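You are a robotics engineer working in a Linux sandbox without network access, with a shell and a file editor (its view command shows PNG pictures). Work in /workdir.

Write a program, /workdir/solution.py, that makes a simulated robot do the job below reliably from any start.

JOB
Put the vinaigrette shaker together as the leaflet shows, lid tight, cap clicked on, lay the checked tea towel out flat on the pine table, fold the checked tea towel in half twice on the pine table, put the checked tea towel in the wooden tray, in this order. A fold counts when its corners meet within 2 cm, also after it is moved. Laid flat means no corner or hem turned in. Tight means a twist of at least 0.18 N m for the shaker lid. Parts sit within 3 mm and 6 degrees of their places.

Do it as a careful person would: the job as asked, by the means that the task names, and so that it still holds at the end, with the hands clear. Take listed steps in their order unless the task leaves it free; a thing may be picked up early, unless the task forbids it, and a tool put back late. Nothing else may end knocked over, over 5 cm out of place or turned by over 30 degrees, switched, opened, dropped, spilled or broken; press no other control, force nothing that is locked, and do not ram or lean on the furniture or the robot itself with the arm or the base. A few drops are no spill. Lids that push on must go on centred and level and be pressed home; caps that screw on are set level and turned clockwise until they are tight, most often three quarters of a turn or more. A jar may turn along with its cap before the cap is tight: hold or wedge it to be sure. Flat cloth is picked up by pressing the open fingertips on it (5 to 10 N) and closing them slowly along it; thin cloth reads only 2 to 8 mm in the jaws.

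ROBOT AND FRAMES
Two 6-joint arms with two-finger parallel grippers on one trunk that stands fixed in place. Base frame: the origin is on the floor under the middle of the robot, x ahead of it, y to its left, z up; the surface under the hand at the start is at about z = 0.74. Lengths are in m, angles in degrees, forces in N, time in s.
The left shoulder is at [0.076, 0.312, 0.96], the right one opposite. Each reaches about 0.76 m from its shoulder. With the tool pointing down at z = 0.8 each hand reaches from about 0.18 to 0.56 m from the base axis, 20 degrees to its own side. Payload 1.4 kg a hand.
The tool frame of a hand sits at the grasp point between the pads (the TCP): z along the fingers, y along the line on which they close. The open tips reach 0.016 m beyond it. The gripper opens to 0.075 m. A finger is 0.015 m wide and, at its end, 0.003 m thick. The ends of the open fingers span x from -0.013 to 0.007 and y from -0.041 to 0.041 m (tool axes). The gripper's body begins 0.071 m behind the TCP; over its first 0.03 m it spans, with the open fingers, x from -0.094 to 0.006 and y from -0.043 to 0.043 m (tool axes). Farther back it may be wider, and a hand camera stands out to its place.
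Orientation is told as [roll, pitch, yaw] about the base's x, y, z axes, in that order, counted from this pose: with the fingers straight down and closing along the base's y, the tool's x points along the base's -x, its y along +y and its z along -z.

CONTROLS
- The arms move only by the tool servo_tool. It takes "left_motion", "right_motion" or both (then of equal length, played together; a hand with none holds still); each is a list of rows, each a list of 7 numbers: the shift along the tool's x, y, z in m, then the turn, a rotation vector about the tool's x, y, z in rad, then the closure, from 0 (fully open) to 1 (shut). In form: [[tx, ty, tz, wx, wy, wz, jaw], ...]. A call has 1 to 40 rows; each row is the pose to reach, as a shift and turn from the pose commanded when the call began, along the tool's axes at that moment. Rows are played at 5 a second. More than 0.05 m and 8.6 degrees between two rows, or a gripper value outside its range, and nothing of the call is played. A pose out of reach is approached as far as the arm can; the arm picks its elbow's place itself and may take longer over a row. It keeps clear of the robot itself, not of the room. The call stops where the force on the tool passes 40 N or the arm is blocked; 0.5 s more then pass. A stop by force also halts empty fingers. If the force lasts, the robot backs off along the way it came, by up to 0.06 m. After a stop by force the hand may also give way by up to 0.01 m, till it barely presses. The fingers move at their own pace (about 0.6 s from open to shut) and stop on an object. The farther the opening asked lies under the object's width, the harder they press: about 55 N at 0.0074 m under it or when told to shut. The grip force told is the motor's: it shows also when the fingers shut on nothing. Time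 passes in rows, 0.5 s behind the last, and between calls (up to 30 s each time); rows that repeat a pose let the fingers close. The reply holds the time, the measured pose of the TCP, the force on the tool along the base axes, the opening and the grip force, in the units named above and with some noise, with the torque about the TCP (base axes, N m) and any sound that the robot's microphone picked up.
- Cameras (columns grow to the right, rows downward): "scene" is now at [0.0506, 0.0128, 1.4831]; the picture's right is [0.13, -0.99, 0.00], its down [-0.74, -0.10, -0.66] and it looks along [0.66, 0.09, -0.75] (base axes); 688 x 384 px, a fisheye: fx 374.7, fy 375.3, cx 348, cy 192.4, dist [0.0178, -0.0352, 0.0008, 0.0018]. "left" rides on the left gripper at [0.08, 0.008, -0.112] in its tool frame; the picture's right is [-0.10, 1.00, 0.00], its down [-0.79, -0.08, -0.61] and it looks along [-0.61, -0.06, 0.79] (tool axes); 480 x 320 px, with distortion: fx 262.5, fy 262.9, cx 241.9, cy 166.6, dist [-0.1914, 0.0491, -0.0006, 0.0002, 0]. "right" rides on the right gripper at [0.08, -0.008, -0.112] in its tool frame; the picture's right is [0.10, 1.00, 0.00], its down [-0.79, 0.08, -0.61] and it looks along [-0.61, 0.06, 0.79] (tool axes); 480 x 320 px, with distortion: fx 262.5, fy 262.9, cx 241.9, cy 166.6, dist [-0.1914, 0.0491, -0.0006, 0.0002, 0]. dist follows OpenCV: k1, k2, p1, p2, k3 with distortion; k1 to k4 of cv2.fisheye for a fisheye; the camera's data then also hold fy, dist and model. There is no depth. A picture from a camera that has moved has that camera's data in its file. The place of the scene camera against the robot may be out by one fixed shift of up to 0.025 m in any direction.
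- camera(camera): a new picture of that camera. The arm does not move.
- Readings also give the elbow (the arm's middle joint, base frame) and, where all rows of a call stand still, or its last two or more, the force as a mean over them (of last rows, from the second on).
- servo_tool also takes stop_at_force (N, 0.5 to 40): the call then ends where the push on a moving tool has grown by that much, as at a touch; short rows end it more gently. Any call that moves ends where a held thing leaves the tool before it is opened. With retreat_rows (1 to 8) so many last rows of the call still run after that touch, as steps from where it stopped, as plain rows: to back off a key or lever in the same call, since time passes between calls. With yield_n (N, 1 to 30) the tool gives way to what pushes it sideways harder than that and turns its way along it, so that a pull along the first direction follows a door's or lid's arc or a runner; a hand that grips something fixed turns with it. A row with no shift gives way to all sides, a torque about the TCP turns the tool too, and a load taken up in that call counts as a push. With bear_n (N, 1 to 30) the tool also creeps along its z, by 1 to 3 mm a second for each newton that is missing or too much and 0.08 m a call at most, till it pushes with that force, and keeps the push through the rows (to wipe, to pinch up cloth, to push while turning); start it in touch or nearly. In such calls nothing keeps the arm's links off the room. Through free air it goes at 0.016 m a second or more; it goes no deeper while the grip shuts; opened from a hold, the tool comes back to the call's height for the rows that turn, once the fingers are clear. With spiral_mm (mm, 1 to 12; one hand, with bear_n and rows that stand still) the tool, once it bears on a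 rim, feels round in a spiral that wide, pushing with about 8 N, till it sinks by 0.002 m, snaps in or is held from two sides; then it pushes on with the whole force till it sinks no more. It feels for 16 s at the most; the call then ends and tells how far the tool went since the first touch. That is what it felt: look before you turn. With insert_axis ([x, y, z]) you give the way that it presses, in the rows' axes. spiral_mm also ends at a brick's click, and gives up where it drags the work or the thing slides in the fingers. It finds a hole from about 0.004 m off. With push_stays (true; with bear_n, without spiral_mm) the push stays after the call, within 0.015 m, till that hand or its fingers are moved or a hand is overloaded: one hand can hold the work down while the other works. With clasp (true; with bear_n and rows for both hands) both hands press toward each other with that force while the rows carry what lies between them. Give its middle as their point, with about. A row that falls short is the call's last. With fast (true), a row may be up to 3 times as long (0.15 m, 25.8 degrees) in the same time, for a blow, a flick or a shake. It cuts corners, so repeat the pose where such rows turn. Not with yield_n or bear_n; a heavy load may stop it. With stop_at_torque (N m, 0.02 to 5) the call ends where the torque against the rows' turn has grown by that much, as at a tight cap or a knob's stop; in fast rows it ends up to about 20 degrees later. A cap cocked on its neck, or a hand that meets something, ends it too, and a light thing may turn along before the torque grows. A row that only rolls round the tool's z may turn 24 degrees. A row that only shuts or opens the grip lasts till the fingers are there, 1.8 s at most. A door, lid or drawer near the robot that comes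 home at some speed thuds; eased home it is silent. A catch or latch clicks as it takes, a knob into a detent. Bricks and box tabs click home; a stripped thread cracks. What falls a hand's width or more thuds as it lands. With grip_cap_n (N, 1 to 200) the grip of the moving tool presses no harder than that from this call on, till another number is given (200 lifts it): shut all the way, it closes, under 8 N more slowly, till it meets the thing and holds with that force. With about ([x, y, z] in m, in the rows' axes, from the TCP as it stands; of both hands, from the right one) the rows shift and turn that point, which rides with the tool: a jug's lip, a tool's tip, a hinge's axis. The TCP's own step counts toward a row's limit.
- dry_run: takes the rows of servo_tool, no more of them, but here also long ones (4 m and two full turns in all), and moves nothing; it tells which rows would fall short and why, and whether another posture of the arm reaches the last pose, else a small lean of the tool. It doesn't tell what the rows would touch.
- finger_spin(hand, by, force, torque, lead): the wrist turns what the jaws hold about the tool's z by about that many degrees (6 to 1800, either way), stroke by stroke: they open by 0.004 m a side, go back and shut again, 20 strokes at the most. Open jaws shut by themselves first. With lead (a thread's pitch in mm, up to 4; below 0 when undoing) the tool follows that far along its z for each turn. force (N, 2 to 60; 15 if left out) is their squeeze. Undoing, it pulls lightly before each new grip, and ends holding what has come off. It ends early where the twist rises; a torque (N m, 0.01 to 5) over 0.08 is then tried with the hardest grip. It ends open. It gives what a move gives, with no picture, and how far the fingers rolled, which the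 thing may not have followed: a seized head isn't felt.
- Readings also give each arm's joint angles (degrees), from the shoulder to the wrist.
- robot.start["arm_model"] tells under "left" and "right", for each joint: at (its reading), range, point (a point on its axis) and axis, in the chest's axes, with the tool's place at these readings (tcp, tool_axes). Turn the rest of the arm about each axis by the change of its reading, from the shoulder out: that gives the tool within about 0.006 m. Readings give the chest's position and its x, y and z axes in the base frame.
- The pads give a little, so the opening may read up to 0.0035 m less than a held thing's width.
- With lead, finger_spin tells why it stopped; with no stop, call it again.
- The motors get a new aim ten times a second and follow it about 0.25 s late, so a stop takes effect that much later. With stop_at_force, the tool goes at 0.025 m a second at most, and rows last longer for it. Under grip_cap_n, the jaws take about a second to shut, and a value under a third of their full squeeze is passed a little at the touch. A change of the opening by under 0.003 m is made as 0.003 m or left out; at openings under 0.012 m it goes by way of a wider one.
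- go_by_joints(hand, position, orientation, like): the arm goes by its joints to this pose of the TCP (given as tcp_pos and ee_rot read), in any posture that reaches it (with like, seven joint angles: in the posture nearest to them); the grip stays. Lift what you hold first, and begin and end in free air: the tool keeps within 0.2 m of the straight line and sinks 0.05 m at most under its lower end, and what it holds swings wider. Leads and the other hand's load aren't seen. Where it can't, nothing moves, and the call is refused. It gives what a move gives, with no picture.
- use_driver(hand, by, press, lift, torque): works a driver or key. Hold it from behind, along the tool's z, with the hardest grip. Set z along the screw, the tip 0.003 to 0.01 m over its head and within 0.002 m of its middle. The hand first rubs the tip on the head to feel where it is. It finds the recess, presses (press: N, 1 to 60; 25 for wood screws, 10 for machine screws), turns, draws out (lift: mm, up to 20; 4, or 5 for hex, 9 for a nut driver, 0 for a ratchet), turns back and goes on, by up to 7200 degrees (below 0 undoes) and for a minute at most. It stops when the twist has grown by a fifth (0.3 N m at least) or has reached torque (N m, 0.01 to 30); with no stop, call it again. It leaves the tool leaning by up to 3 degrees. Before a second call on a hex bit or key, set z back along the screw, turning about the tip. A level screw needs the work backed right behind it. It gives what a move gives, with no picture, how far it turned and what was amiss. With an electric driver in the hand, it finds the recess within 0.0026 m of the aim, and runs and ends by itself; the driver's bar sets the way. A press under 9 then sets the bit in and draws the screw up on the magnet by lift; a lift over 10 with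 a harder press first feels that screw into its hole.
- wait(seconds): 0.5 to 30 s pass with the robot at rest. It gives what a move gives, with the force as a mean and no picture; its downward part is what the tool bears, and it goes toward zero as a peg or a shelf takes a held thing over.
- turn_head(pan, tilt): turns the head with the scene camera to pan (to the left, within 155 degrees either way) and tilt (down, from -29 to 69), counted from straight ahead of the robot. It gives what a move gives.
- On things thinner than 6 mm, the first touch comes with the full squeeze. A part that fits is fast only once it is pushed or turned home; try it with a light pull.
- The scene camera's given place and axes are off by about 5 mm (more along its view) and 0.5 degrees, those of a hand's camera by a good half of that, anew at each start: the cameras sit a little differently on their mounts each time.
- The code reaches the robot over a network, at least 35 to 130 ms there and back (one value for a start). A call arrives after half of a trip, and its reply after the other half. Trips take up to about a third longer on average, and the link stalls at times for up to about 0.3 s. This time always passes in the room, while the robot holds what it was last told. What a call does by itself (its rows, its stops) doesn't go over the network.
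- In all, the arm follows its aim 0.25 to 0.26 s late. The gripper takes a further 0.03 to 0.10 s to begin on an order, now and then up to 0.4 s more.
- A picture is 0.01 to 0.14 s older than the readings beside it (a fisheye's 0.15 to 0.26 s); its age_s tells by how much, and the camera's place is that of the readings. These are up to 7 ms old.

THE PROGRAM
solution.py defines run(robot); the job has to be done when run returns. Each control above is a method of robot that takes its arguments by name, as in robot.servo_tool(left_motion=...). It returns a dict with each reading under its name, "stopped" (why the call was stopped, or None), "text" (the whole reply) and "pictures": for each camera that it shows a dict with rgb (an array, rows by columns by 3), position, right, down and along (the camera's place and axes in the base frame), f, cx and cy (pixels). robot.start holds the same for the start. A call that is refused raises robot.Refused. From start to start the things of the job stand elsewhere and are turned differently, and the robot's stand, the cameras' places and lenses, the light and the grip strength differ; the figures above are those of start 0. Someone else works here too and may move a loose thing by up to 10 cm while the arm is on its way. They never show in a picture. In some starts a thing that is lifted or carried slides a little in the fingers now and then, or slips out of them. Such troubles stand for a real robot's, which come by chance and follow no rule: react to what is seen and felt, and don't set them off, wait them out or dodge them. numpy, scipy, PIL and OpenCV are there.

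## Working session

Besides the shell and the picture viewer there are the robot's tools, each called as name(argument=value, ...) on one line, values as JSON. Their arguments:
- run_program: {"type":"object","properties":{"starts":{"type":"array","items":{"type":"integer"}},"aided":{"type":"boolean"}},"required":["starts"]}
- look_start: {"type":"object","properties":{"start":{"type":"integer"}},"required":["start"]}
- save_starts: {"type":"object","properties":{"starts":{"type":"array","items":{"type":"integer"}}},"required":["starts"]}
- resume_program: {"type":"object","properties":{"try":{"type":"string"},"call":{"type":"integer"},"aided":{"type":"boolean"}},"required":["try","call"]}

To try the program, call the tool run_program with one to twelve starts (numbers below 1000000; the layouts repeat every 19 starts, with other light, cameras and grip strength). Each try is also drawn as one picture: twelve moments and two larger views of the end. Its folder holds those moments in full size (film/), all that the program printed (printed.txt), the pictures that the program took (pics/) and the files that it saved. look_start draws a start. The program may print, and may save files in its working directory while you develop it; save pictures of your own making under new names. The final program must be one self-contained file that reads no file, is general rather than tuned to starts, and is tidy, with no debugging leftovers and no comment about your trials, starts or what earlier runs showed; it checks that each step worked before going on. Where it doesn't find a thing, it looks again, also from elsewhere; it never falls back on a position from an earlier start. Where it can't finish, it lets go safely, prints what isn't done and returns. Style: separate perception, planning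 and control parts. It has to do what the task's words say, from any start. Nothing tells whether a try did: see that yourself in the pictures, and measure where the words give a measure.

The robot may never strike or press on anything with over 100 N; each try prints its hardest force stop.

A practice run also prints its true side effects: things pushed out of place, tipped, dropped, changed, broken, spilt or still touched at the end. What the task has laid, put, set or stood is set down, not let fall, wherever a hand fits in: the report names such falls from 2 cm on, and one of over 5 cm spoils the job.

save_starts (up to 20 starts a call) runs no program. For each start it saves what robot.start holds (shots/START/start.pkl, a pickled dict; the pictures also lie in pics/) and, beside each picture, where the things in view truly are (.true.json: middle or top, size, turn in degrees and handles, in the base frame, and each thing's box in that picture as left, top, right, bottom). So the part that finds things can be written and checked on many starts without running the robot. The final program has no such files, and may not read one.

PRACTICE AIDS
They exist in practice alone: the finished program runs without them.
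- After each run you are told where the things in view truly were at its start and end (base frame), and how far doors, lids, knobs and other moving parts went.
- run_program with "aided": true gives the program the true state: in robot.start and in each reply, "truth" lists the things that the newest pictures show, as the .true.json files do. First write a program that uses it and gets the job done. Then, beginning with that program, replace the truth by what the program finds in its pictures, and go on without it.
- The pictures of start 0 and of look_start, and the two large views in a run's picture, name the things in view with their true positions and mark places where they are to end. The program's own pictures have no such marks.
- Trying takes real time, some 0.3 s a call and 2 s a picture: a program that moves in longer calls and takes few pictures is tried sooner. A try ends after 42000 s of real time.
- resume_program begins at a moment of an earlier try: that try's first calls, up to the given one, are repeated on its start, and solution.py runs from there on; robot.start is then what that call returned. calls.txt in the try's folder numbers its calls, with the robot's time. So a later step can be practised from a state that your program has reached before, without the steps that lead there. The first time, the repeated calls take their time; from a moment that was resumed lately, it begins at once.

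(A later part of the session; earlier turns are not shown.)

```bash
cd /workdir/dev; cat src/60_towel.py
```

```text
def fingertips(arm):
    return arm.pose.to_base(TIPS)


class ClothHandler:
    """Pinches, carries and lets go of cloth."""

    EMPTY = 0.0003

    def __init__(self, rig, layout, parts):
        self.rig, self.layout = rig, layout
        self.room = Room(layout, parts, heap=False)
        self.grips, self.yaw = {}, 0.0

    def survey(self):
        return Cloth(self.rig.look(), self.layout)

    def measure(self, yaw):
        """The towel as a Sheet whose axis has about this bearing."""
        sheet = Sheet(self.survey(), yaw)
        self.yaw = sheet.yaw
        return sheet

    def checked(self, yaw, size, complaint):
        """The same, if its outline has this size and so shows that the layers lie on one another."""
        sheet = self.measure(yaw)
        fault = max(abs(sheet.extents() - size).max() / (0.0085 if size is HALVED else 0.0105), sheet.raggedness() / 0.02)
        trace("checked", round(self.rig.time), terse(mm(sheet.extents().T), mm(sheet.raggedness()), round(sheet.yaw)), fold_truth(sheet.yaw, size is HALVED), level=0)  #DBG
        if fault > (1 if self.rig.has_time(400) else 3):
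            raise Untidy(complaint)
        if fault > 1:
            print(f"It may be that {complaint}.")
        return sheet

    def persist(self, work, sheet, size):
        """Does a work on a sheet of this size, and begins it again after a trouble that has left the sheet as it was."""
        self.yaw = sheet.yaw
        for last in (False, False, True):
            mark(f"{type(self).__name__}{ncall()}", self)  #DBG
            try:
                return work(sheet)
            except SETBACKS as trouble:
                report(trouble)
                self.free_hands()
                if last or isinstance(trouble, Untidy):
                    raise Untidy(str(trouble)) from trouble
            sheet = self.checked(self.yaw, size, "the towel has been disturbed")

    def glance(self, arm, point):
        return Cloth(self.rig.look(arm), self.layout, patch(point))

    def hover(self, poses):
        """Brings the open hands over {arm: Pose}, to where their cameras have a good view."""
        self.rig.follow({arm: [overhead(arm, pose.shifted(vec(0, 0.06 * arm.side, 0))), hovering(arm, pose)]
                         for arm, pose in poses.items()}, hold=3, gap=WIDEST, grip_cap_n=200)

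    def press(self, poses, force):
        """Sets the fingertips down at {arm: Pose}. Returns how far over these they came to rest."""
        pushes, low = dict.fromkeys(poses, 0.0), {arm: pose.raised(0.004) for arm, pose in poses.items()}
        self.rig.straight(low, pace=0.006, free=False)
        for _ in range(7):
            light = [arm for arm in poses if arm.force[2] < force - 2]
            if not light:
                break
            for arm in light:
                pushes[arm] += min(force - arm.force[2], 4 if arm.force[2] < 3 else 7)
            self.rig.follow({arm: [low[arm]] for arm in light}, least=2, push={arm: -UP * pushes[arm] for arm in light}, free=False)
        trace("pressed", [(mm(a.pose.p - p.p), round(a.force[2], 1)) for a, p in poses.items()])  #DBG
        return {arm: arm.pose.p[2] - pose.p[2] for arm, pose in poses.items()}

    def press_on(self, poses, gap, force, within=0.0025):
        """The same for open hands that hover, and are first brought to within so much of their places."""
        high = {arm: pose.raised(0.02) for arm, pose in poses.items()}
        self.rig.straight(high, pace=0.015, gap=gap)
        self.rig.settle(high, within=within, tries=4)
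        return self.press(poses, force)

    def level(self, arms, gap):
        """Tips the pressing hands till both fingers of each bear."""
        bounds, last = {arm: [-math.inf, math.inf] for arm in arms}, dict.fromkeys(arms, 0)
        log = {arm: [] for arm in arms}  #DBG
        for _ in range(9):
            goals = {}
            for arm in arms:
                axes, roll = arm.pose.R, math.degrees(arm.pose.R[2, 1])
                lever = (arm.torque - np.cross(axes @ TIPS, arm.force)) @ unit(np.cross(axes[:, 1], UP)) / max(arm.force[2], 3)
                log[arm].append(mm(lever))  #DBG
                if abs(lever) > 0.22 * gap:
                    way, bounds[arm][int(lever < 0)] = np.sign(lever), roll
                    step = np.clip((bounds[arm][int(lever > 0)] - roll) * way / 2, 0.2, 0.8 * min(2 * abs(lever) / gap, 1) ** 2 + 0.1)
                    goals[arm], last[arm] = rolled(arm.target, way * (step + 0.3 * (way != last[arm]))), way
            if not goals:
                break
            self.rig.nudge(goals)
        trace("level", list(log.values()))  #DBG

    def work_jaws(self, goals, gap, rows):
        """Opens or shuts the fingers on cloth while the hands go to {arm: Pose}.

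        Cloth that gives in the jaws ends a call as if it had been dropped, so the call is taken up again.
        """
        push, before = {arm: arm.load for arm in goals}, {arm: (arm.goal, arm.course, arm.load) for arm in goals}
        for _ in range(4):
            with contextlib.suppress(Dropped):
                return self.rig.follow({arm: [pose] for arm, pose in goals.items()}, gap=gap, push=push, least=rows, hold=3, free=False)
            for arm in goals:
                arm.gap, (arm.goal, arm.course, arm.load), rows = arm.opening, before[arm], 2
            with contextlib.suppress(Dropped):
                self.rig.play({arm: [Step(arm.goal, arm.gap, arm.load)] for arm in goals}, free=False)

    def pinch(self, inwards, sags, advance=0.0):
        """Shuts the pressing fingers along the cloth and lifts them clear.

        {arm: bearing} leads into the cloth; the hands may advance that way as they shut.
        """
        self.work_jaws({arm: arm.target.shifted(heading(inward) * advance) for arm, inward in inwards.items()}, 0, rows=3)
        self.rig.straight({arm: arm.pose.raised(0.006) for arm in inwards}, pace=0.01)
        self.grips.update({arm: Grip(station_of(arm), inward, sags[arm]) for arm, inward in inwards.items()})
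        trace("pinched", [(a.name, a.opening, round(yaw_of(a.pose)), round(angle_between(a.pose.R[:, 2], -UP)), towel_held(a)) for a in inwards])  #DBG
        self.check_grips()

    def approach(self, poses):
        """Hovers over {arm: Pose}. A hand that holds the towel leans out of the way."""
        if None in poses.values():
            raise Trouble("the towel's edge is out of reach")
        for holder, (arm, pose) in itertools.product(self.grips, poses.items()):
            self.rig.straight({holder: giving_way(self.rig.arms, holder, arm, [pose, hovering(arm, pose)])}, pace=0.012)
        self.hover(poses)

    def press_ridges(self, sheet, ridges, gap):
        """Sets the open fingers down for {arm: Ridge}, after a close look at each place. Returns what `pinch` takes."""
        inwards = {arm: sheet.yaw + ridge.inward for arm, ridge in ridges.items()}
        points = {arm: sheet.at(*ridge.spot) + heading(inwards[arm]) * ridge.inset for arm, ridge in ridges.items()}
        poses = {arm: plan_ridge(arm, points[arm], inwards[arm], self.room, gap, ridge.pitch, ridge.leeway)
                 for arm, ridge in ridges.items()}
        self.approach(poses)
        for arm, ridge in ridges.items():
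            cloth, inward = self.glance(arm, points[arm]), heading(inwards[arm])
            seen = sheet.seen_again(ridge.spot, cloth)
            beyond = None if seen is None else cloth.edge_offset(seen, heading(inwards[arm] + 90), -inward, (-0.02, 0.02), 0.03)
            trace("ridge", arm.name, None if seen is None else mm(seen - sheet.at(*ridge.spot)), beyond and mm(beyond))  #DBG
            if seen is None:
                raise Trouble("the towel is not where it was")
            point = seen + inward * (ridge.inset - (beyond or 0))
            poses[arm] = poses[arm].shifted(point - points[arm])
            if awkwardness(arm, poses[arm], self.room, gap, sink=PRESS_DEPTH) == math.inf:
                poses[arm] = plan_ridge(arm, point, inwards[arm], self.room, gap, ridge.pitch, ridge.leeway)
                self.approach({arm: poses[arm]})
        sags = self.press_on(poses, gap, 10, 0.0015)
        self.level(poses, gap)
        return inwards, sags

    def smooth_out(self, goals, gap):
        """Opens the pressing fingers while the hands go to {arm: Pose}, which flattens the ridges that they had pinched up."""
        self.work_jaws(goals, gap, rows=8)
        self.rig.relax(*goals)
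        self.release(*goals, gap=gap)

    def pat(self, corners, puller=None):
        """Turns {arm: Corner} down. The fingers stay off the cloth on their way, as they would drag it along.

        A `puller` then draws its corner outward while the other hand keeps pressing.
        """
        strokes = {arm: stroke for arm, corner in corners.items() if (stroke := plan_stroke(self.rig.arms, arm, corner, self.room, 0.008))}
        if not strokes:
            return
        self.rig.follow({arm: [overhead(arm, stroke[0], 0.86), stroke[0].raised(0.025)] for arm, stroke in strokes.items()}, gap=0.008)
        sags = self.press({arm: stroke[0] for arm, stroke in strokes.items()}, 5)
        self.rig.follow({arm: [pose.raised(max(sags[arm], -0.002)) for pose in stroke[1:-1]] for arm, stroke in strokes.items()}, pace=0.008)
        self.press({arm: stroke[-1] for arm, stroke in strokes.items()}, 7)
        if puller and len(strokes) > 1:
            routes = {arm: [arm.target.shifted(-0.02 * corners[arm].inward * (arm is puller))] for arm in strokes}
            if puller.margin(routes[puller][0]) > 1:
                self.rig.follow(routes, pace=0.004, push={arm: arm.load for arm in strokes}, free=False)
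                trace("pulled", [(mm(a.pose.p - a.target.p), a.force) for a in strokes])  #DBG
                self.rig.relax(*strokes)
        self.rig.straight({arm: overhead(arm, arm.target, arm.target.p[2] + 0.02) for arm in strokes}, pace=0.012, hold=0)
        self.rig.straight({arm: overhead(arm, stroke[0], 0.86) for arm, stroke in strokes.items()}, hold=0)
        trace("patted", [arm.name for arm in strokes])  #DBG

    def check_grips(self):
        for arm in self.grips:
            if arm.opening < self.EMPTY:
                raise Dropped(f"the {arm.name} hand has no hold on the towel")

    def carry(self, ways, pace=0.025, **options):
        """Takes the fingertips together along {arm: [Station]}, and goes on if the cloth only gave in the jaws."""
        routes = plan_carry(self.rig.arms, ways)
        trace("carry", round(min(arm_gap(self.rig.arms, dict(zip(routes, ps))) for ps in zip(*routes.values())), 3), [(max(round(angle_between(p.R[:, 2], -UP)) for p in r), round(angle_between(r[-1].R[:, 2], -UP)), round(yaw_of(r[-1])), round(1000 * norm(r[-1].to_base(TIPS) - ways[a][-1].point))) for a, r in routes.items()])  #DBG
        for _ in range(3):
            with contextlib.suppress(Dropped):
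                self.rig.follow(routes, pace=pace, **options)
                break
            self.check_grips()
            reached = np.argmin(sum(norm(np.array([pose.p for pose in route]) - arm.pose.p) for arm, route in routes.items()))
            routes = {arm: route[reached:] for arm, route in routes.items()}
        self.check_grips()

    def release(self, *arms, gap=0.045):
        """Opens the fingers and takes them up over everything."""
        for arm in arms:
            self.grips.pop(arm, None)
        self.work_jaws({arm: arm.target for arm in arms}, gap, rows=5)
        self.rig.straight({arm: overhead(arm, arm.target, arm.target.p[2] + 0.05) for arm in arms}, pace=0.012, hold=0)
        self.rig.straight({arm: overhead(arm, arm.target.shifted(vec(0, 0.04 * arm.side, 0))) for arm in arms}, hold=0)

    def put_down(self, *arms):
        """Lowers what the hands hold onto whatever lies under them and lets go."""
        heights = ndimage.maximum_filter(self.layout.heights * ~self.layout.leaflet, 19)
        stations = {arm: station_of(arm) for arm in arms}
        for station in stations.values():
            station.point[2] = TABLE + 0.018 + self.layout.at(station.point[None], heights)[0]
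        self.rig.follow(plan_carry(self.rig.arms, {arm: [station] for arm, station in stations.items()}), pace=0.02)
        self.release(*arms)

    def free_hands(self):
        """Sets the towel down in the middle of the bare pine, if it is held aloft, and parks the hands."""
        self.grips = {arm: grip for arm, grip in self.grips.items() if arm.opening >= self.EMPTY}
        with contextlib.suppress(Trouble):
            if idle := [arm for arm in self.rig.arms if arm not in self.grips]:
                self.release(*idle)
                park(self.rig, *idle)
            if any(fingertips(arm)[2] > TABLE + 0.025 for arm in self.grips):
                self.carry(plan_setting_down(self.layout, {arm: station_of(arm) for arm in self.grips}))
                self.put_down(*self.grips)
        with contextlib.suppress(Trouble):
            if self.grips:
                self.release(*self.grips)
        self.grips.clear()
        withdraw(self.rig)


class Spreader(ClothHandler):
    """Opens the towel out and lays it flat, with a long hem toward the robot.

    `side` tells in which direction the hands go as they lay cloth down, or which long hem is meant.
    """

    AWAY, BACK = 1, -1
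    INSET, PULL, TRAILING = 0.02, 3, 45
    HELD_INSET, GATHERED = 0.032, 0.046

    def __init__(self, rig, layout, parts):
        super().__init__(rig, layout, parts)
        self.place = plan_spread(layout)
        self.depths = 0.17, self.place.centre[0] + room_beyond(layout, self.place)

    @staticmethod
    def gap_for(corner, misses=0):
        return (0.042 if corner.sound else 0.052) + 0.01 * misses

    def corner_pose(self, arm, corner, facing, misses=0):
        """The pose astride a corner, as near to its tip as the hand can get; or None."""
        poses = (plan_pinch(self.rig.arms, arm, corner.tip + corner.inward * (self.INSET + 0.008 * misses + deeper),
                            astride(corner, facing), self.room, self.gap_for(corner, misses)) for deeper in (0, 0.012, 0.025))
        return next(filter(None, poses), None)

    def take_corners(self, corners, facing, misses=0):
        """Pinches {arm: Corner}, after a close look at each. A hand that misses tries again, farther in."""
        poses = {arm: self.corner_pose(arm, corner, facing, misses) for arm, corner in corners.items()}
        if None in poses.values():
            raise Trouble("a corner of the towel is out of reach")
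        self.hover(poses)
        for arm, corner in corners.items():
            cloth = self.glance(arm, corner.tip)
            seen = cloth.corner_near(corner, 0.025) or cloth.corner_toward(-corner.inward, corner.tip, 0.07)
            trace("corner", arm.name, round(corner.angle), corner.sound, seen and (round(seen.angle), mm(seen.tip - corner.tip), near_truth(seen.tip)))  #DBG
            if seen is None:
                raise Trouble("the towel is not where it was")
            corners = {**corners, arm: replace(corner, tip=seen.tip, inward=seen.inward if seen.angle < 110 else corner.inward)}
            poses[arm] = self.corner_pose(arm, corners[arm], facing, misses) or poses[arm]
        gap = max(self.gap_for(corner, misses) for corner in corners.values())
        sags = self.press_on(poses, gap, 10 + misses)
        self.level([arm for arm in corners if corners[arm].sound or misses], gap)
        try:
            self.pinch({arm: bearing(corner.inward) for arm, corner in corners.items()}, sags)
        except Dropped:
            if misses == 2:
                raise
            missed = {arm: corner for arm, corner in corners.items() if arm.opening < self.EMPTY}
            self.release(*missed)
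            self.take_corners(missed, facing, misses + 1)

    def span(self):
        return norm(fingertips(self.rig.left) - fingertips(self.rig.right))

    def station(self, arm, along, height, span, trailing):
        """A hand's station over the towel's place. Its corner points at the other's, and `trailing` degrees away from the robot."""
        station = self.grips[arm].station(self.place.at(along, arm.side * span / 2, TABLE + height), self.place.yaw - arm.side * (90 - trailing))
        return Station(vec(np.clip(station.point[0], *self.depths), station.point[1:]), np.clip(station.yaw, -95, 95), UPRIGHT)

    def pull(self, force):
        return {arm: heading(self.place.yaw + 90 * arm.side) * force for arm in self.rig.arms}

    def abreast(self, stations, span, trailing, pull=0, **options):
        """Takes both hands, `span` apart, through (along, height) stations."""
        self.carry({arm: [self.station(arm, *station, span, trailing) for station in stations] for arm in self.rig.arms},
                   push=self.pull(pull), **options)

    def stretch(self, station, trailing):
        """Lifts the towel and moves the hands apart till it holds them back. Returns its length between them."""
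        span = self.span() - 0.015
        self.carry({arm: [replace(station_of(arm), point=at_height(fingertips(arm), max(fingertips(arm)[2], TABLE + 0.12)))]
                    for arm in self.rig.arms}, hold=0)
        for wanted in np.arange(span, 0.68, 0.02):
            self.abreast([station], wanted, trailing, free=wanted == span)
            tension = -np.mean([arm.force @ way for arm, way in self.pull(1).items()])
            if tension > self.PULL and wanted > span:
                trace("stretched", span, wanted, self.span(), tension, towel_truth(self.rig.look() and None))  #DBG
                return self.span() - 0.001 * (tension - self.PULL)
        raise Dropped("the towel does not come taut between the hands")

    def trail(self):
        """Hangs the towel from the right hand and trails it over the table. Returns its lowest corner.

        If it hangs shorter than its diagonal, the way is scaled down to suit.
        """
        right, y, scale = self.rig.right, min(self.place.centre[1] + 0.17, 0.07), 1
        start = station_of(right)
        self.carry({right: [replace(start, point=at_height(start.point, 0.9) + vec(0.2 * (0.4 - start.point[0]), 0, 0))]}, hold=0)
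        for last in (False, False, True):
            way = [Station(vec(0.4, y - aside * scale, TABLE + height * scale), yaw, UPRIGHT)
                   for aside, height, yaw in ((0.06, 0.38, 20), (0, 0.63, 30), (0.1, 0.57, 0), (0.3, 0.43, -40), (0.52, 0.26, -70))]
            self.carry({right: way[:2]}, hold=6)
            self.carry({right: way[2:]})
            tip = self.survey().corner_toward(heading(90))
            trace("trailed", scale, tip and (tip.tip, round(tip.angle), near_truth(tip.tip), mm(norm(tip.tip - way[-1].point))))  #DBG
            if tip is None:
                raise Dropped("the towel does not trail on the table")
            if (last or tip.angle < 115) and self.corner_pose(self.rig.left, tip, False):
                return tip
            scale = np.clip(norm(tip.tip - way[-1].point) / 0.47, 0.55, 1)
        raise Trouble("the towel's lowest corner is out of reach")

    def show(self, side):
        """Lays out the towel, which hangs doubled between the hands, so that the corner of one half shows."""
        way = [(side * along - 0.008, height) for along, height in ((-0.165, 0.35), (-0.02, 0.225), (0.06, 0.16), (0.133, 0.08))]
        self.abreast(way, self.stretch(way[0], 0) - 0.004, 0, 1)
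        cloth = self.survey()
        trace("shown", side, [(round(c.angle), c.sound, mm(norm(c.tip - fingertips(self.rig.right))), near_truth(c.tip, 0.03)) for c in cloth.corners if c.tip[0] * side < 0.4 * side])  #DBG
        return cloth

    def open_out(self, cloth):
        """From any heap: hangs the towel by a corner and takes the lowest one too, so that a third one shows.

        If the two are opposite corners, one hand changes over to the third and the towel is laid out.
        """
        (left, right), upper = self.rig.arms, 0
        first = next((corner for corner in first_corners(cloth) if self.corner_pose(right, corner, False)), None)
        if first is None:
            raise Trouble("the towel is out of reach")
        self.take_corners({right: first}, False if first.sound else None)
        self.take_corners({left: self.trail()}, False)
        for side in (self.AWAY, self.BACK):
            cloth, held = self.show(side), {arm: fingertips(arm) for arm in self.rig.arms}
            if self.span() < 0.5:
                break
            upper = upper_half(cloth, *held.values()) if side == self.AWAY else -upper
            if third := third_corner(cloth, held, upper):
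                self.put_down(third[0])
                self.take_corners(dict([third]), side == self.BACK)
                return self.lay_out(-side, 0.024)
        self.put_down(left, right)

    def hem(self, cloth, side, blunt=False):
        """The corners, by hand, at the ends of a long hem; None unless both are sound, or may be `blunt`."""
        ways = {arm: heading(self.place.yaw + arm.side * (90 - 45 * side)) for arm in self.rig.arms}
        corners = {arm: cloth.corner_toward(way) for arm, way in ways.items()}
        if not all(corner and (corner.sound or blunt) for corner in corners.values()) or len(cloth.top.points) < (75 if blunt else 35):
            return None
        corners = {arm: corner if corner.sound else replace(corner, inward=-ways[arm]) for arm, corner in corners.items()}
        length = norm(np.subtract(*(cloth.top.spot(corner.tip) for corner in corners.values())))
        across = corners[self.rig.left].tip - corners[self.rig.right].tip
        trace("hem", side, blunt, mm(length), mm(norm(across)), round(bearing(across)), [(round(c.angle), near_truth(c.tip)) for c in corners.values()])  #DBG
        return corners if (10.5 if blunt else 11.8) * CHECK < length < 13.2 * CHECK and abs(bearing(across) - 90) < 30 else None

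    def lay_out(self, side, doubt=0.018):
        """Hangs the towel from the held corners and lays it out.

        The hands part as they open, so that no finger pushes slack into a hem. Beside the board they stay in the air.
        """
        arms, trailing, drop = self.rig.arms, -self.TRAILING * side, self.place.size[0] - self.HELD_INSET
        first = -side * self.place.size[0] / 2 - 0.012 * (side == self.BACK)
        run_in = max(side * (self.place.centre[0] + first - self.depths[side == self.BACK]), 0)
        *way, end = [(first + side * (drop + ahead), height) for ahead, height in laying(drop, run_in, doubt)]
        span = self.stretch((way[0][0] + 0.06 * side, way[0][1]), trailing)
        self.abreast(way[:1], span, trailing, self.PULL, hold=5)
        spy("hang")  #DBG
        ends = {arm: self.station(arm, *end, span, trailing) for arm in arms}
        parting = {arm: heading(self.place.yaw + arm.side * (90 + trailing))
                   * np.clip(self.layout.tray.distance(ends[arm].point) - 0.035, 0, self.GATHERED / 2) for arm in arms}
        pressing = [arm for arm in arms if self.layout.board.distance(ends[arm].point) > 0.05]
        for arm in arms:
            ends[arm].point[2] += 0 if arm in pressing else BOARD_HEIGHT + 0.002
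            ends[arm] = plan_landing(arms, arm, ends[arm], parting[arm], self.room)
        self.carry({arm: [replace(self.station(arm, *station, span, trailing), lean=ends[arm].lean) for station in way[1:]] + [ends[arm]]
                    for arm in arms}, 0.016, push=self.pull(self.PULL))
        spy("landed")  #DBG
        if pressing:
            self.press({arm: arm.target.raised(-end[1]) for arm in pressing}, 7)
        self.smooth_out({arm: arm.target.shifted(parting[arm]) for arm in arms}, self.GATHERED)

    def lay_again(self, cloth, side):
        """Takes a long hem, by choice the one on this side, and lays the towel out anew. Returns which, or 0 if none shows."""
        for blunt, each in itertools.product((False, True), (side, -side)):
            if corners := self.hem(cloth, each, blunt):
                self.take_corners(corners, each == self.AWAY)
                trace("pass", each, "blunt" if blunt else "astride", self.TRAILING)  #DBG
                self.lay_out(each)
                return each
        return 0

    def smooth(self, sheet):
        """Turns the corners down and draws each diagonal taut."""
        for far, near in itertools.permutations(self.rig.arms):
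            self.pat({near: sheet.corner(self.BACK, near.side), far: sheet.corner(self.AWAY, far.side)}, far)

    def draw_into_place(self, sheet):
        """Presses on the sheet near the hem that is to lead, clear of the board, and slides it."""
        side, poses, shifts = np.sign(self.place.centre[0] - sheet.at(0, 0)[0]), {}, {}
        for arm in self.rig.arms:
            spots = [(side * (sheet.size[0] / 2 - 0.03), arm.side * aside) for aside in (0.21, 0.18, 0.15, 0.12)]
            spot = next((spot for spot in spots if self.layout.board.distance(np.array([sheet.at(*spot), self.place.at(*spot)])).min() > 0.025), spots[-1])
            point = sheet.at(*spot)
            poses[arm], shifts[arm] = plan_pinch(self.rig.arms, arm, point, any_yaw(arm, point), self.room, 0.008), self.place.at(*spot) - point
        if None in poses.values():
            raise Trouble("the towel's edge is out of reach")
        aside = np.clip(np.mean([shift[1] for shift in shifts.values()]), -0.02, 0)
        self.rig.follow({arm: [overhead(arm, pose, 0.86), pose.raised(0.025)] for arm, pose in poses.items()}, gap=0.008)
        self.press(poses, 6)
        self.rig.straight({arm: leant_into_reach(arm, goal, 2, goal.to_base(TIPS)) or arm.target for arm, shift in shifts.items()
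                           for goal in [arm.target.shifted(vec(side * max(side * shift[0], 0), aside, 0))]},
                          pace=0.006, push={arm: arm.load for arm in poses}, free=False)
        self.rig.relax(*poses)
        self.release(*poses, gap=0.008)

    def full_sheet(self, cloth):
        """The towel as a Sheet if it lies open at its full size with a long hem toward the robot, or else None."""
        if len(cloth.top.points) < 60:
            return None
        sheet = Sheet(cloth, self.place.yaw)
        trace("flat?", len(sheet.weave.points), mm(sheet.size), mm(sheet.sides()), mm(sheet.raggedness()), [int(c.sound) for c in cloth.corners], round(sheet.yaw), mm(sheet.at(-sheet.size[0] / 2, 0)[0]), *sides())  #DBG
        full = (sheet.size > (0.345, 0.485)).all() and sheet.size[0] < 0.39 and (sheet.sides() > (0.335, 0.475)).all()
        return sheet if full and abs(sheet.yaw) < 16 and sheet.raggedness() < 0.04 else None

    def in_place(self, sheet):
        return -0.013 < sheet.at(0, 0)[0] - self.place.centre[0] < 0.022 and abs(sheet.yaw) < 10

    def spread(self, anew):
        """Lays the towel out till it lies flat, and returns it as a Sheet. If `anew`, it is laid even if it lies flat already."""
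        side, passes, touches = self.BACK, 0, [None] * 3 * anew
        while True:
            cloth = self.survey()
            trace("laid", 0, towel_truth()); mark(f"laid{ncall()}", self); self.TRAILING = pick(45, 90)  #DBG
            sheet = self.full_sheet(cloth)
            if sheet and self.in_place(sheet) and touches[-1:] == [self.smooth] and sheet.raggedness() < 0.014:
                return sheet
            if not self.rig.has_time(-100 if sheet else 0):
                raise GaveUp("the towel does not come to lie flat")
            touch = sheet and (self.smooth if self.in_place(sheet) else self.draw_into_place)
            try:
                if touch and touches[-1:] != [touch] and len(touches) < 3:
                    touches.append(touch)
                    touch(sheet)
                else:
                    touches = []
                    if passes < 6 and (side := self.lay_again(cloth, -side)):
                        passes += 1
                    else:
                        side, passes = self.BACK, 0
                        self.open_out(cloth)
                park(self.rig)
            except SETBACKS as trouble:
                report(trouble)
                side, passes = -side, passes + 1
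                self.free_hands()
```

```bash
cd /workdir/dev; cat src/62_folds.py
```

```text
class FirstFold(ClothHandler):
    """Halves the towel by lifting it along its middle, so that both halves hang, and laying it down again."""

    WAY, PULL, GAP = 84, 2.5, 0.043

    def take_middle(self, sheet, arm):
        """Pinches the middle of a long hem, and again if that leaves one half of it longer."""
        aside = 0
        for leeway in (0.007, 0.008, 0.012):
            inwards, sags = self.press_ridges(sheet, {arm: Ridge(vec(-arm.side * sheet.size[0] / 2, aside), 90 - 90 * arm.side)}, self.GAP)
            pressing = {arm: arm.target.raised(-0.004)}
            self.pinch(inwards, sags)
            imbalance = sheet.imbalance(self.glance(arm, fingertips(arm)), fingertips(arm))
            trace("balance", arm.name, mm(imbalance), arm.opening, level=0)  #DBG
            if abs(imbalance) < leeway and arm.opening < 0.006:
                return
            self.press(pressing, 7)
            self.smooth_out({arm: arm.target}, self.GAP)
            aside += 0.3 * imbalance
        raise Trouble("the towel is not to be taken at its middle")

    def lift(self, height):
        starts = {arm: station_of(arm) for arm in self.rig.arms}
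        across = unit(at_height(starts[self.rig.left].point - starts[self.rig.right].point, 0))
        for level, pace in ((0.03, 0.008), (height, 0.02)):
            self.carry({arm: [replace(start, point=at_height(start.point, TABLE + level + self.grips[arm].sag))]
                        for arm, start in starts.items()}, pace, hold=0, push={arm: across * arm.side * self.PULL for arm in starts})

    def lay(self, span, drop):
        """Lays both hanging halves out toward the board. The fingers end pointing back at them."""
        low, high = lane(self.layout)
        crease, along = vec(0.42, min(low + 0.39, high - 0.06, 0.06), TABLE), heading(self.WAY)
        stations = laying(drop, 0.09, 0.015)
        outward = {arm: heading(self.WAY + 90 * arm.side) for arm in self.rig.arms}
        ways = {arm: [self.grips[arm].station(crease + way * span / 2 + along * ahead + UP * height, bearing(-way),
                                              -along * np.interp(height, (0.02, 0.1), (40, 0))) for ahead, height in stations]
                for arm, way in outward.items()}
        push = {arm: way * self.PULL for arm, way in outward.items()}
        self.carry({arm: way[:1] for arm, way in ways.items()}, 0.02, hold=5, push=push)
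        spy("hanging")  #DBG
        self.carry({arm: way[1:] for arm, way in ways.items()}, 0.012, push=push)
        spy("down"); trace("lay1", fold_truth(0, True))  #DBG

    def leave_crease(self):
        """Lets go of the crease and wipes it over."""
        arms = self.rig.arms
        self.rig.relax(*arms)
        self.grips.clear()
        self.work_jaws({arm: arm.target for arm in arms}, 0.02, rows=4)
        self.carry({arm: [replace(station_of(arm), point=station_of(arm).point + heading(self.WAY) * 0.05)] for arm in arms}, 0.012)
        self.release(*arms, gap=0.02)
        park(self.rig)

    def fold(self, sheet):
        """Folds the flat sheet and returns the halved one."""
        for arm in self.rig.arms:
            self.take_middle(sheet, arm)
        span, drop = norm((fingertips(self.rig.left) - fingertips(self.rig.right))[:2]), sheet.half(1) - 0.022
        self.lift(drop + 0.045)
        self.lay(span, drop)
        self.leave_crease()
        return self.checked(0, HALVED, "the corners of the first fold do not meet")


class SecondFold(ClothHandler):
    """Halves the towel again: hangs it by its near end, lays the far end down and brings the held end over it.

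    A pinch from above would shift the two loose layers against each other, so the right hand takes them by their faces.
    """

    RUCK, BITE, FLAP = 0.115, 0.01, 0.02
    GATHERS, SCOOP_GAP = (0.018, 0.016, 0.022), 0.034
    PINCH_GAP, PINCHED, PINCH_INSET = 0.04, 0.044, 0.014
    TRAY_ROOM, PULL = 0.15, 2

    def __init__(self, rig, layout, parts):
        super().__init__(rig, layout, parts)
        self.spots = {}

    def raise_ruck(self, sheet, gather):
        """Gathers a ruck across the sheet, near its end and clear of the tray. Returns the place of its mouth."""
        (left, right), along = self.rig.arms, self.RUCK - sheet.size[0] / 2
        self.press_ridges(sheet, {right: Ridge(vec(along, -sheet.size[1] / 2), 90, 0.025, 13, 6),
                                  left: Ridge(vec(along, sheet.size[1] / 2), -90, 0.016, 10)}, 0.074)
        corner = sheet.corner(-1, -1).tip
        shift = vec(np.clip(0.23 - corner[0], 0.006, 0.03), max(lane(self.layout)[0] + 0.13 - corner[1], 0), 0)
        self.work_jaws({arm: arm.target.shifted(shift) for arm in self.rig.arms}, 0.074 - gather, rows=4 + round(norm(shift) / 0.008))
        guess = at_height(fingertips(right) - heading(sheet.yaw + 90) * 0.025, TABLE)
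        self.rig.straight({right: right.pose.raised(0.008)}, pace=0.006, hold=0)
        self.rig.straight({right: right.target.shifted(UP * 0.028 - heading(sheet.yaw + 90) * 0.02)}, pace=0.012, hold=3, gap=WIDEST)
        mouth = find_mouth(self.rig.look(right), guess, sheet.yaw)
        return guess if mouth is None else mouth

    def flap(self, yaw):
        """How far the corner that the right hand has reached under stands out from its fingertips: along the hems and across."""
        tips = fingertips(self.rig.right)
        cloth = self.glance(self.rig.right, tips)
        corner = cloth.tip_toward(heading(yaw + 205), tips, 0.1)
        if corner is None:
            raise Trouble("the towel is not where it was")
        trace("flap", mm(cloth.raised(corner.tip, tips[2] - 0.004) - tips), near_truth(tips, 0.1))  #DBG
        return rotation(-UP * yaw)[:2] @ (tips - cloth.raised(corner.tip, tips[2] - 0.004))

    def reach_under(self, mouth, yaw):
        """Slides a fingertip over the table into the ruck, aslant so that it does not dig in. Returns how high the table read."""
        right, along, across = self.rig.right, heading(yaw), heading(yaw + 90)
        start = scooping(mouth - across * 0.012, yaw, self.SCOOP_GAP)
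        self.rig.straight({right: start.shifted(UP * 0.03 - across * 0.01)}, hold=0)
        sag = self.press_on({right: start}, self.SCOOP_GAP, 4.5, 0.003)[right]
        astray = (right.pose.p - start.p) @ along
        trace("landed", mm(right.pose.p - start.p), right.force)  #DBG
        spy("mouth", right)  #DBG
        way = heading(yaw + 118 + np.clip(astray / 0.0003, -12, 18))
        for step, push in ((0, 0.8 * way - 2 * UP), (0.016, 1.5 * (way - UP))):
            self.rig.straight({right: right.pose.shifted(way * step / (way @ across))}, pace=0.005, least=2, push={right: push},
                              free=False, stop_at_force=15)
            trace("skim", mm(right.pose.p - start.p), right.force)  #DBG
        spy("in", right)  #DBG
        return sag

    def run_to_corners(self, mouth, sag, yaw):
        """Runs the finger along under the hems to their corners, and shuts the hand."""
        right, along, across = self.rig.right, heading(yaw), heading(yaw + 90)
        places = [mouth + across * inside - along * back + UP * (sag + height)
                  for inside, back, height in ((0.018, 0.012, 0.003), (0.022, self.RUCK - 0.045, 0.005))]
        self.rig.straight({right: scooping(places[0], yaw, self.SCOOP_GAP)}, pace=0.005, hold=0, free=False)
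        self.rig.straight({right: scooping(places[1], yaw, 0.018)}, pace=0.005, gap=0.018, hold=3)
        for _ in range(3):
            if (rest := self.flap(yaw)[0] - self.FLAP) < 0.005:
                break
            self.rig.straight({right: right.target.shifted((0.1 * across - along) * min(rest, 0.025))}, pace=0.005, hold=3)
        self.work_jaws({right: right.target.shifted(-right.target.R[:, 1] * 0.004)}, 0, rows=4)
        self.grips[right] = Grip(station_of(right), yaw, sag)

    def holds_both(self, yaw):
        """Lifts the corners a little, and tells whether no layer stays behind on the table."""
        right, pose = self.rig.right, self.rig.right.target
        self.rig.straight({right: pose.shifted(rotation(UP * yaw) @ vec(0.015, 0.01, 0.04))}, pace=0.01, hold=3)
        behind = self.flap(yaw)[1]
        trace("both?", mm(behind), right.opening, mm(np.sort(C()[:, 2] - TABLE)), level=0)  #DBG
        self.rig.straight({right: pose}, pace=0.01)
        return behind < 0.028

    def slip_out(self, yaw):
        right = self.rig.right
        self.grips.pop(right, None)
        self.work_jaws({right: right.target.raised(0.003)}, 0.014, rows=3)
        self.rig.straight({right: right.target.shifted(heading(yaw - 90) * 0.04 + UP * 0.009)}, pace=0.006, hold=0)

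    def pinch_crease(self, corner, yaw):
        """Takes the near end of the first crease with the left hand."""
        left = self.rig.left
        inside = heading(yaw) * (self.PINCHED - self.PINCH_GAP / 2) - heading(yaw + 90) * self.PINCH_INSET
        pose = plan_ridge(left, corner + inside, yaw - 90, self.room, self.PINCH_GAP, 10, 22)
        if pose is None:
            raise Trouble("the towel's edge is out of reach")
        self.rig.straight({left: overhead(left, pose, pose.p[2] + 0.065)}, hold=3, gap=WIDEST)
        seen = self.glance(left, corner).corner_toward(heading(yaw + 135), corner, 0.06)
        if seen is None:
            raise Trouble("the towel is not where it was")
        sags = self.press_on({left: pose.shifted(seen.tip - corner)}, self.PINCH_GAP, 9)
        self.level([left], self.PINCH_GAP)
        self.pinch({left: yaw}, sags)

    def sweep(self, corner, yaw, way, pace, hold=3):
        """Takes the held edge along a way of (distance from a corner, height, slope at which the cloth leaves it)."""
        (left, right), along, across = self.rig.arms, heading(yaw), heading(yaw + 90)
        ways = {left: [], right: []}
        for (ahead, height, slope), arm in itertools.product(way, ways):
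            inward = rotation(across * slope) @ along
            point = corner + along * ahead + UP * height + inward * self.spots[arm][0] + across * self.spots[arm][1]
            station = self.grips[arm].station(point, yaw)
            ways[arm].append(station.toward(Station(station.point, yaw - 90, heading(yaw + 85) * 70), slope / 90 * (arm is right)))
        self.carry(ways, pace, hold=hold, push={arm: across * arm.side * self.PULL for arm in ways})

    def lay_lower_half(self):
        """Hangs the towel and lays its far end out. Returns the corner of its loose hems and the bearing of these."""
        low, high = lane(self.layout)
        place = vec(0.31, min(low + self.TRAY_ROOM + 0.03, high - 0.27), TABLE)
        for _ in range(3):
            self.sweep(place, 0, [(-0.04, 0.385, 90)], 0.025, hold=5)
            spy("hanging"); trace("hangs", *uv(0))  #DBG
            self.sweep(place, 0, [(-0.035, 0.347, 90), (0.01, 0.323, 90), (0.12, 0.275, 90), (0.245, 0.18, 90), (0.2, 0.176, 90)], 0.016)
            cloth = self.survey()
            ends = [cloth.corner_toward(heading(way)) for way in (135, -135)]
            trace("lower", [(e.sound, round(e.angle), mm(e.tip - place), near_truth(e.tip)) for e in ends if e])  #DBG
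            if all(end and end.sound for end in ends) and abs(norm(ends[0].tip - ends[1].tip) - USUAL_TOWEL[1] / 2) < 0.02:
                return ends[1].tip, bearing(ends[0].tip - ends[1].tip) - 90
        raise Untidy("the towel's far end does not lie down flat")

    def lay_upper_half(self, corner, yaw):
        """Lays the held end on the other, and again with the crease elsewhere till their corners meet."""
        right, rise = self.rig.right, 0.011
        for leeway in (0.005, 0.005, 0.007, 0.009, 0.013):
            self.sweep(corner, yaw, folding_over(rise), 0.012)
            edge = fingertips(right) - heading(yaw) * self.spots[right][0] - heading(yaw + 90) * self.BITE
            lower = self.glance(right, edge).tip_toward(heading(yaw - 120), edge, 0.07)
            if lower is None:
                raise Trouble("the towel is not where it was")
            corner, jut, aside = lower.tip, (edge - lower.tip) @ heading(yaw), (edge - lower.tip) @ heading(yaw + 90)
            trace("over", mm(rise), mm((jut, aside)), "true", fold_truth(yaw))  #DBG
            if abs(jut) < leeway and abs(aside) < leeway + 0.001:
                return
            rise += jut / 1.6
            self.sweep(corner, yaw, [(0.06, 0.08, 32), (0.13, 0.135, 72)], 0.016, hold=0)
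        raise Untidy("the corners of the second fold do not come to meet")

    def leave_end(self, yaw):
        """The left hand opens toward the edge, so that its ridge unfolds, and the right one slips out sideways."""
        left, right = self.rig.arms
        self.rig.relax(left, right)
        self.grips.clear()
        self.slip_out(yaw)
        self.work_jaws({left: left.target.shifted(-heading(yaw) * self.PINCH_GAP / 2)}, self.PINCH_GAP, rows=6)
        self.release(left, right, gap=self.PINCH_GAP)
        park(self.rig)

    def take_corners(self, sheet):
        """Takes the two near corners with the right hand. Returns the bearing of their hems."""
        left, right = self.rig.arms
        for gather in self.GATHERS:
            mouth = self.raise_ruck(sheet, gather)
            self.run_to_corners(mouth, self.reach_under(mouth, sheet.yaw), sheet.yaw)
            self.rig.relax(left)
            self.rig.straight({left: left.target.raised(0.04)}, pace=0.012, hold=0)
            if right.opening > self.EMPTY:
                self.spots = {right: (self.flap(sheet.yaw)[0], self.BITE), left: (self.PINCHED, 2 * sheet.half(1) - self.PINCH_INSET)}
                if self.holds_both(sheet.yaw):
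                    return sheet.yaw
            trace("TROUBLE not both", right.opening, level=0)  #DBG
            self.slip_out(sheet.yaw)
            self.free_hands()
            sheet = self.checked(0, HALVED, "the first fold has come apart")
        raise Untidy("the towel's corners are not to be taken together")

    def fold(self, sheet):
        """Folds the halved sheet and returns the quartered one, with its axis running from the corners to the new crease."""
        left, yaw = self.rig.left, self.take_corners(sheet)
        self.pinch_crease(at_height(fingertips(left), TABLE) + rotation(UP * yaw) @ vec(0.015 - self.RUCK, 0.016, 0), yaw)
        mark(f"held{ncall()}", self); keep("spots", list(self.spots.values()), yaw)  #DBG
        corner = at_height(fingertips(left), TABLE) - rotation(UP * yaw) @ vec(self.PINCH_GAP / 2, self.spots[left][1], 0)
        self.sweep(corner, yaw, [(0, 0.06, 25), (0.04, 0.16, 90), (0.04, 0.27, 90)], 0.02, hold=0)
        corner, yaw = self.lay_lower_half()
        self.lay_upper_half(corner, yaw)
        self.leave_end(yaw)
        return self.checked(yaw, QUARTERED, "the corners of the second fold do not meet")
```

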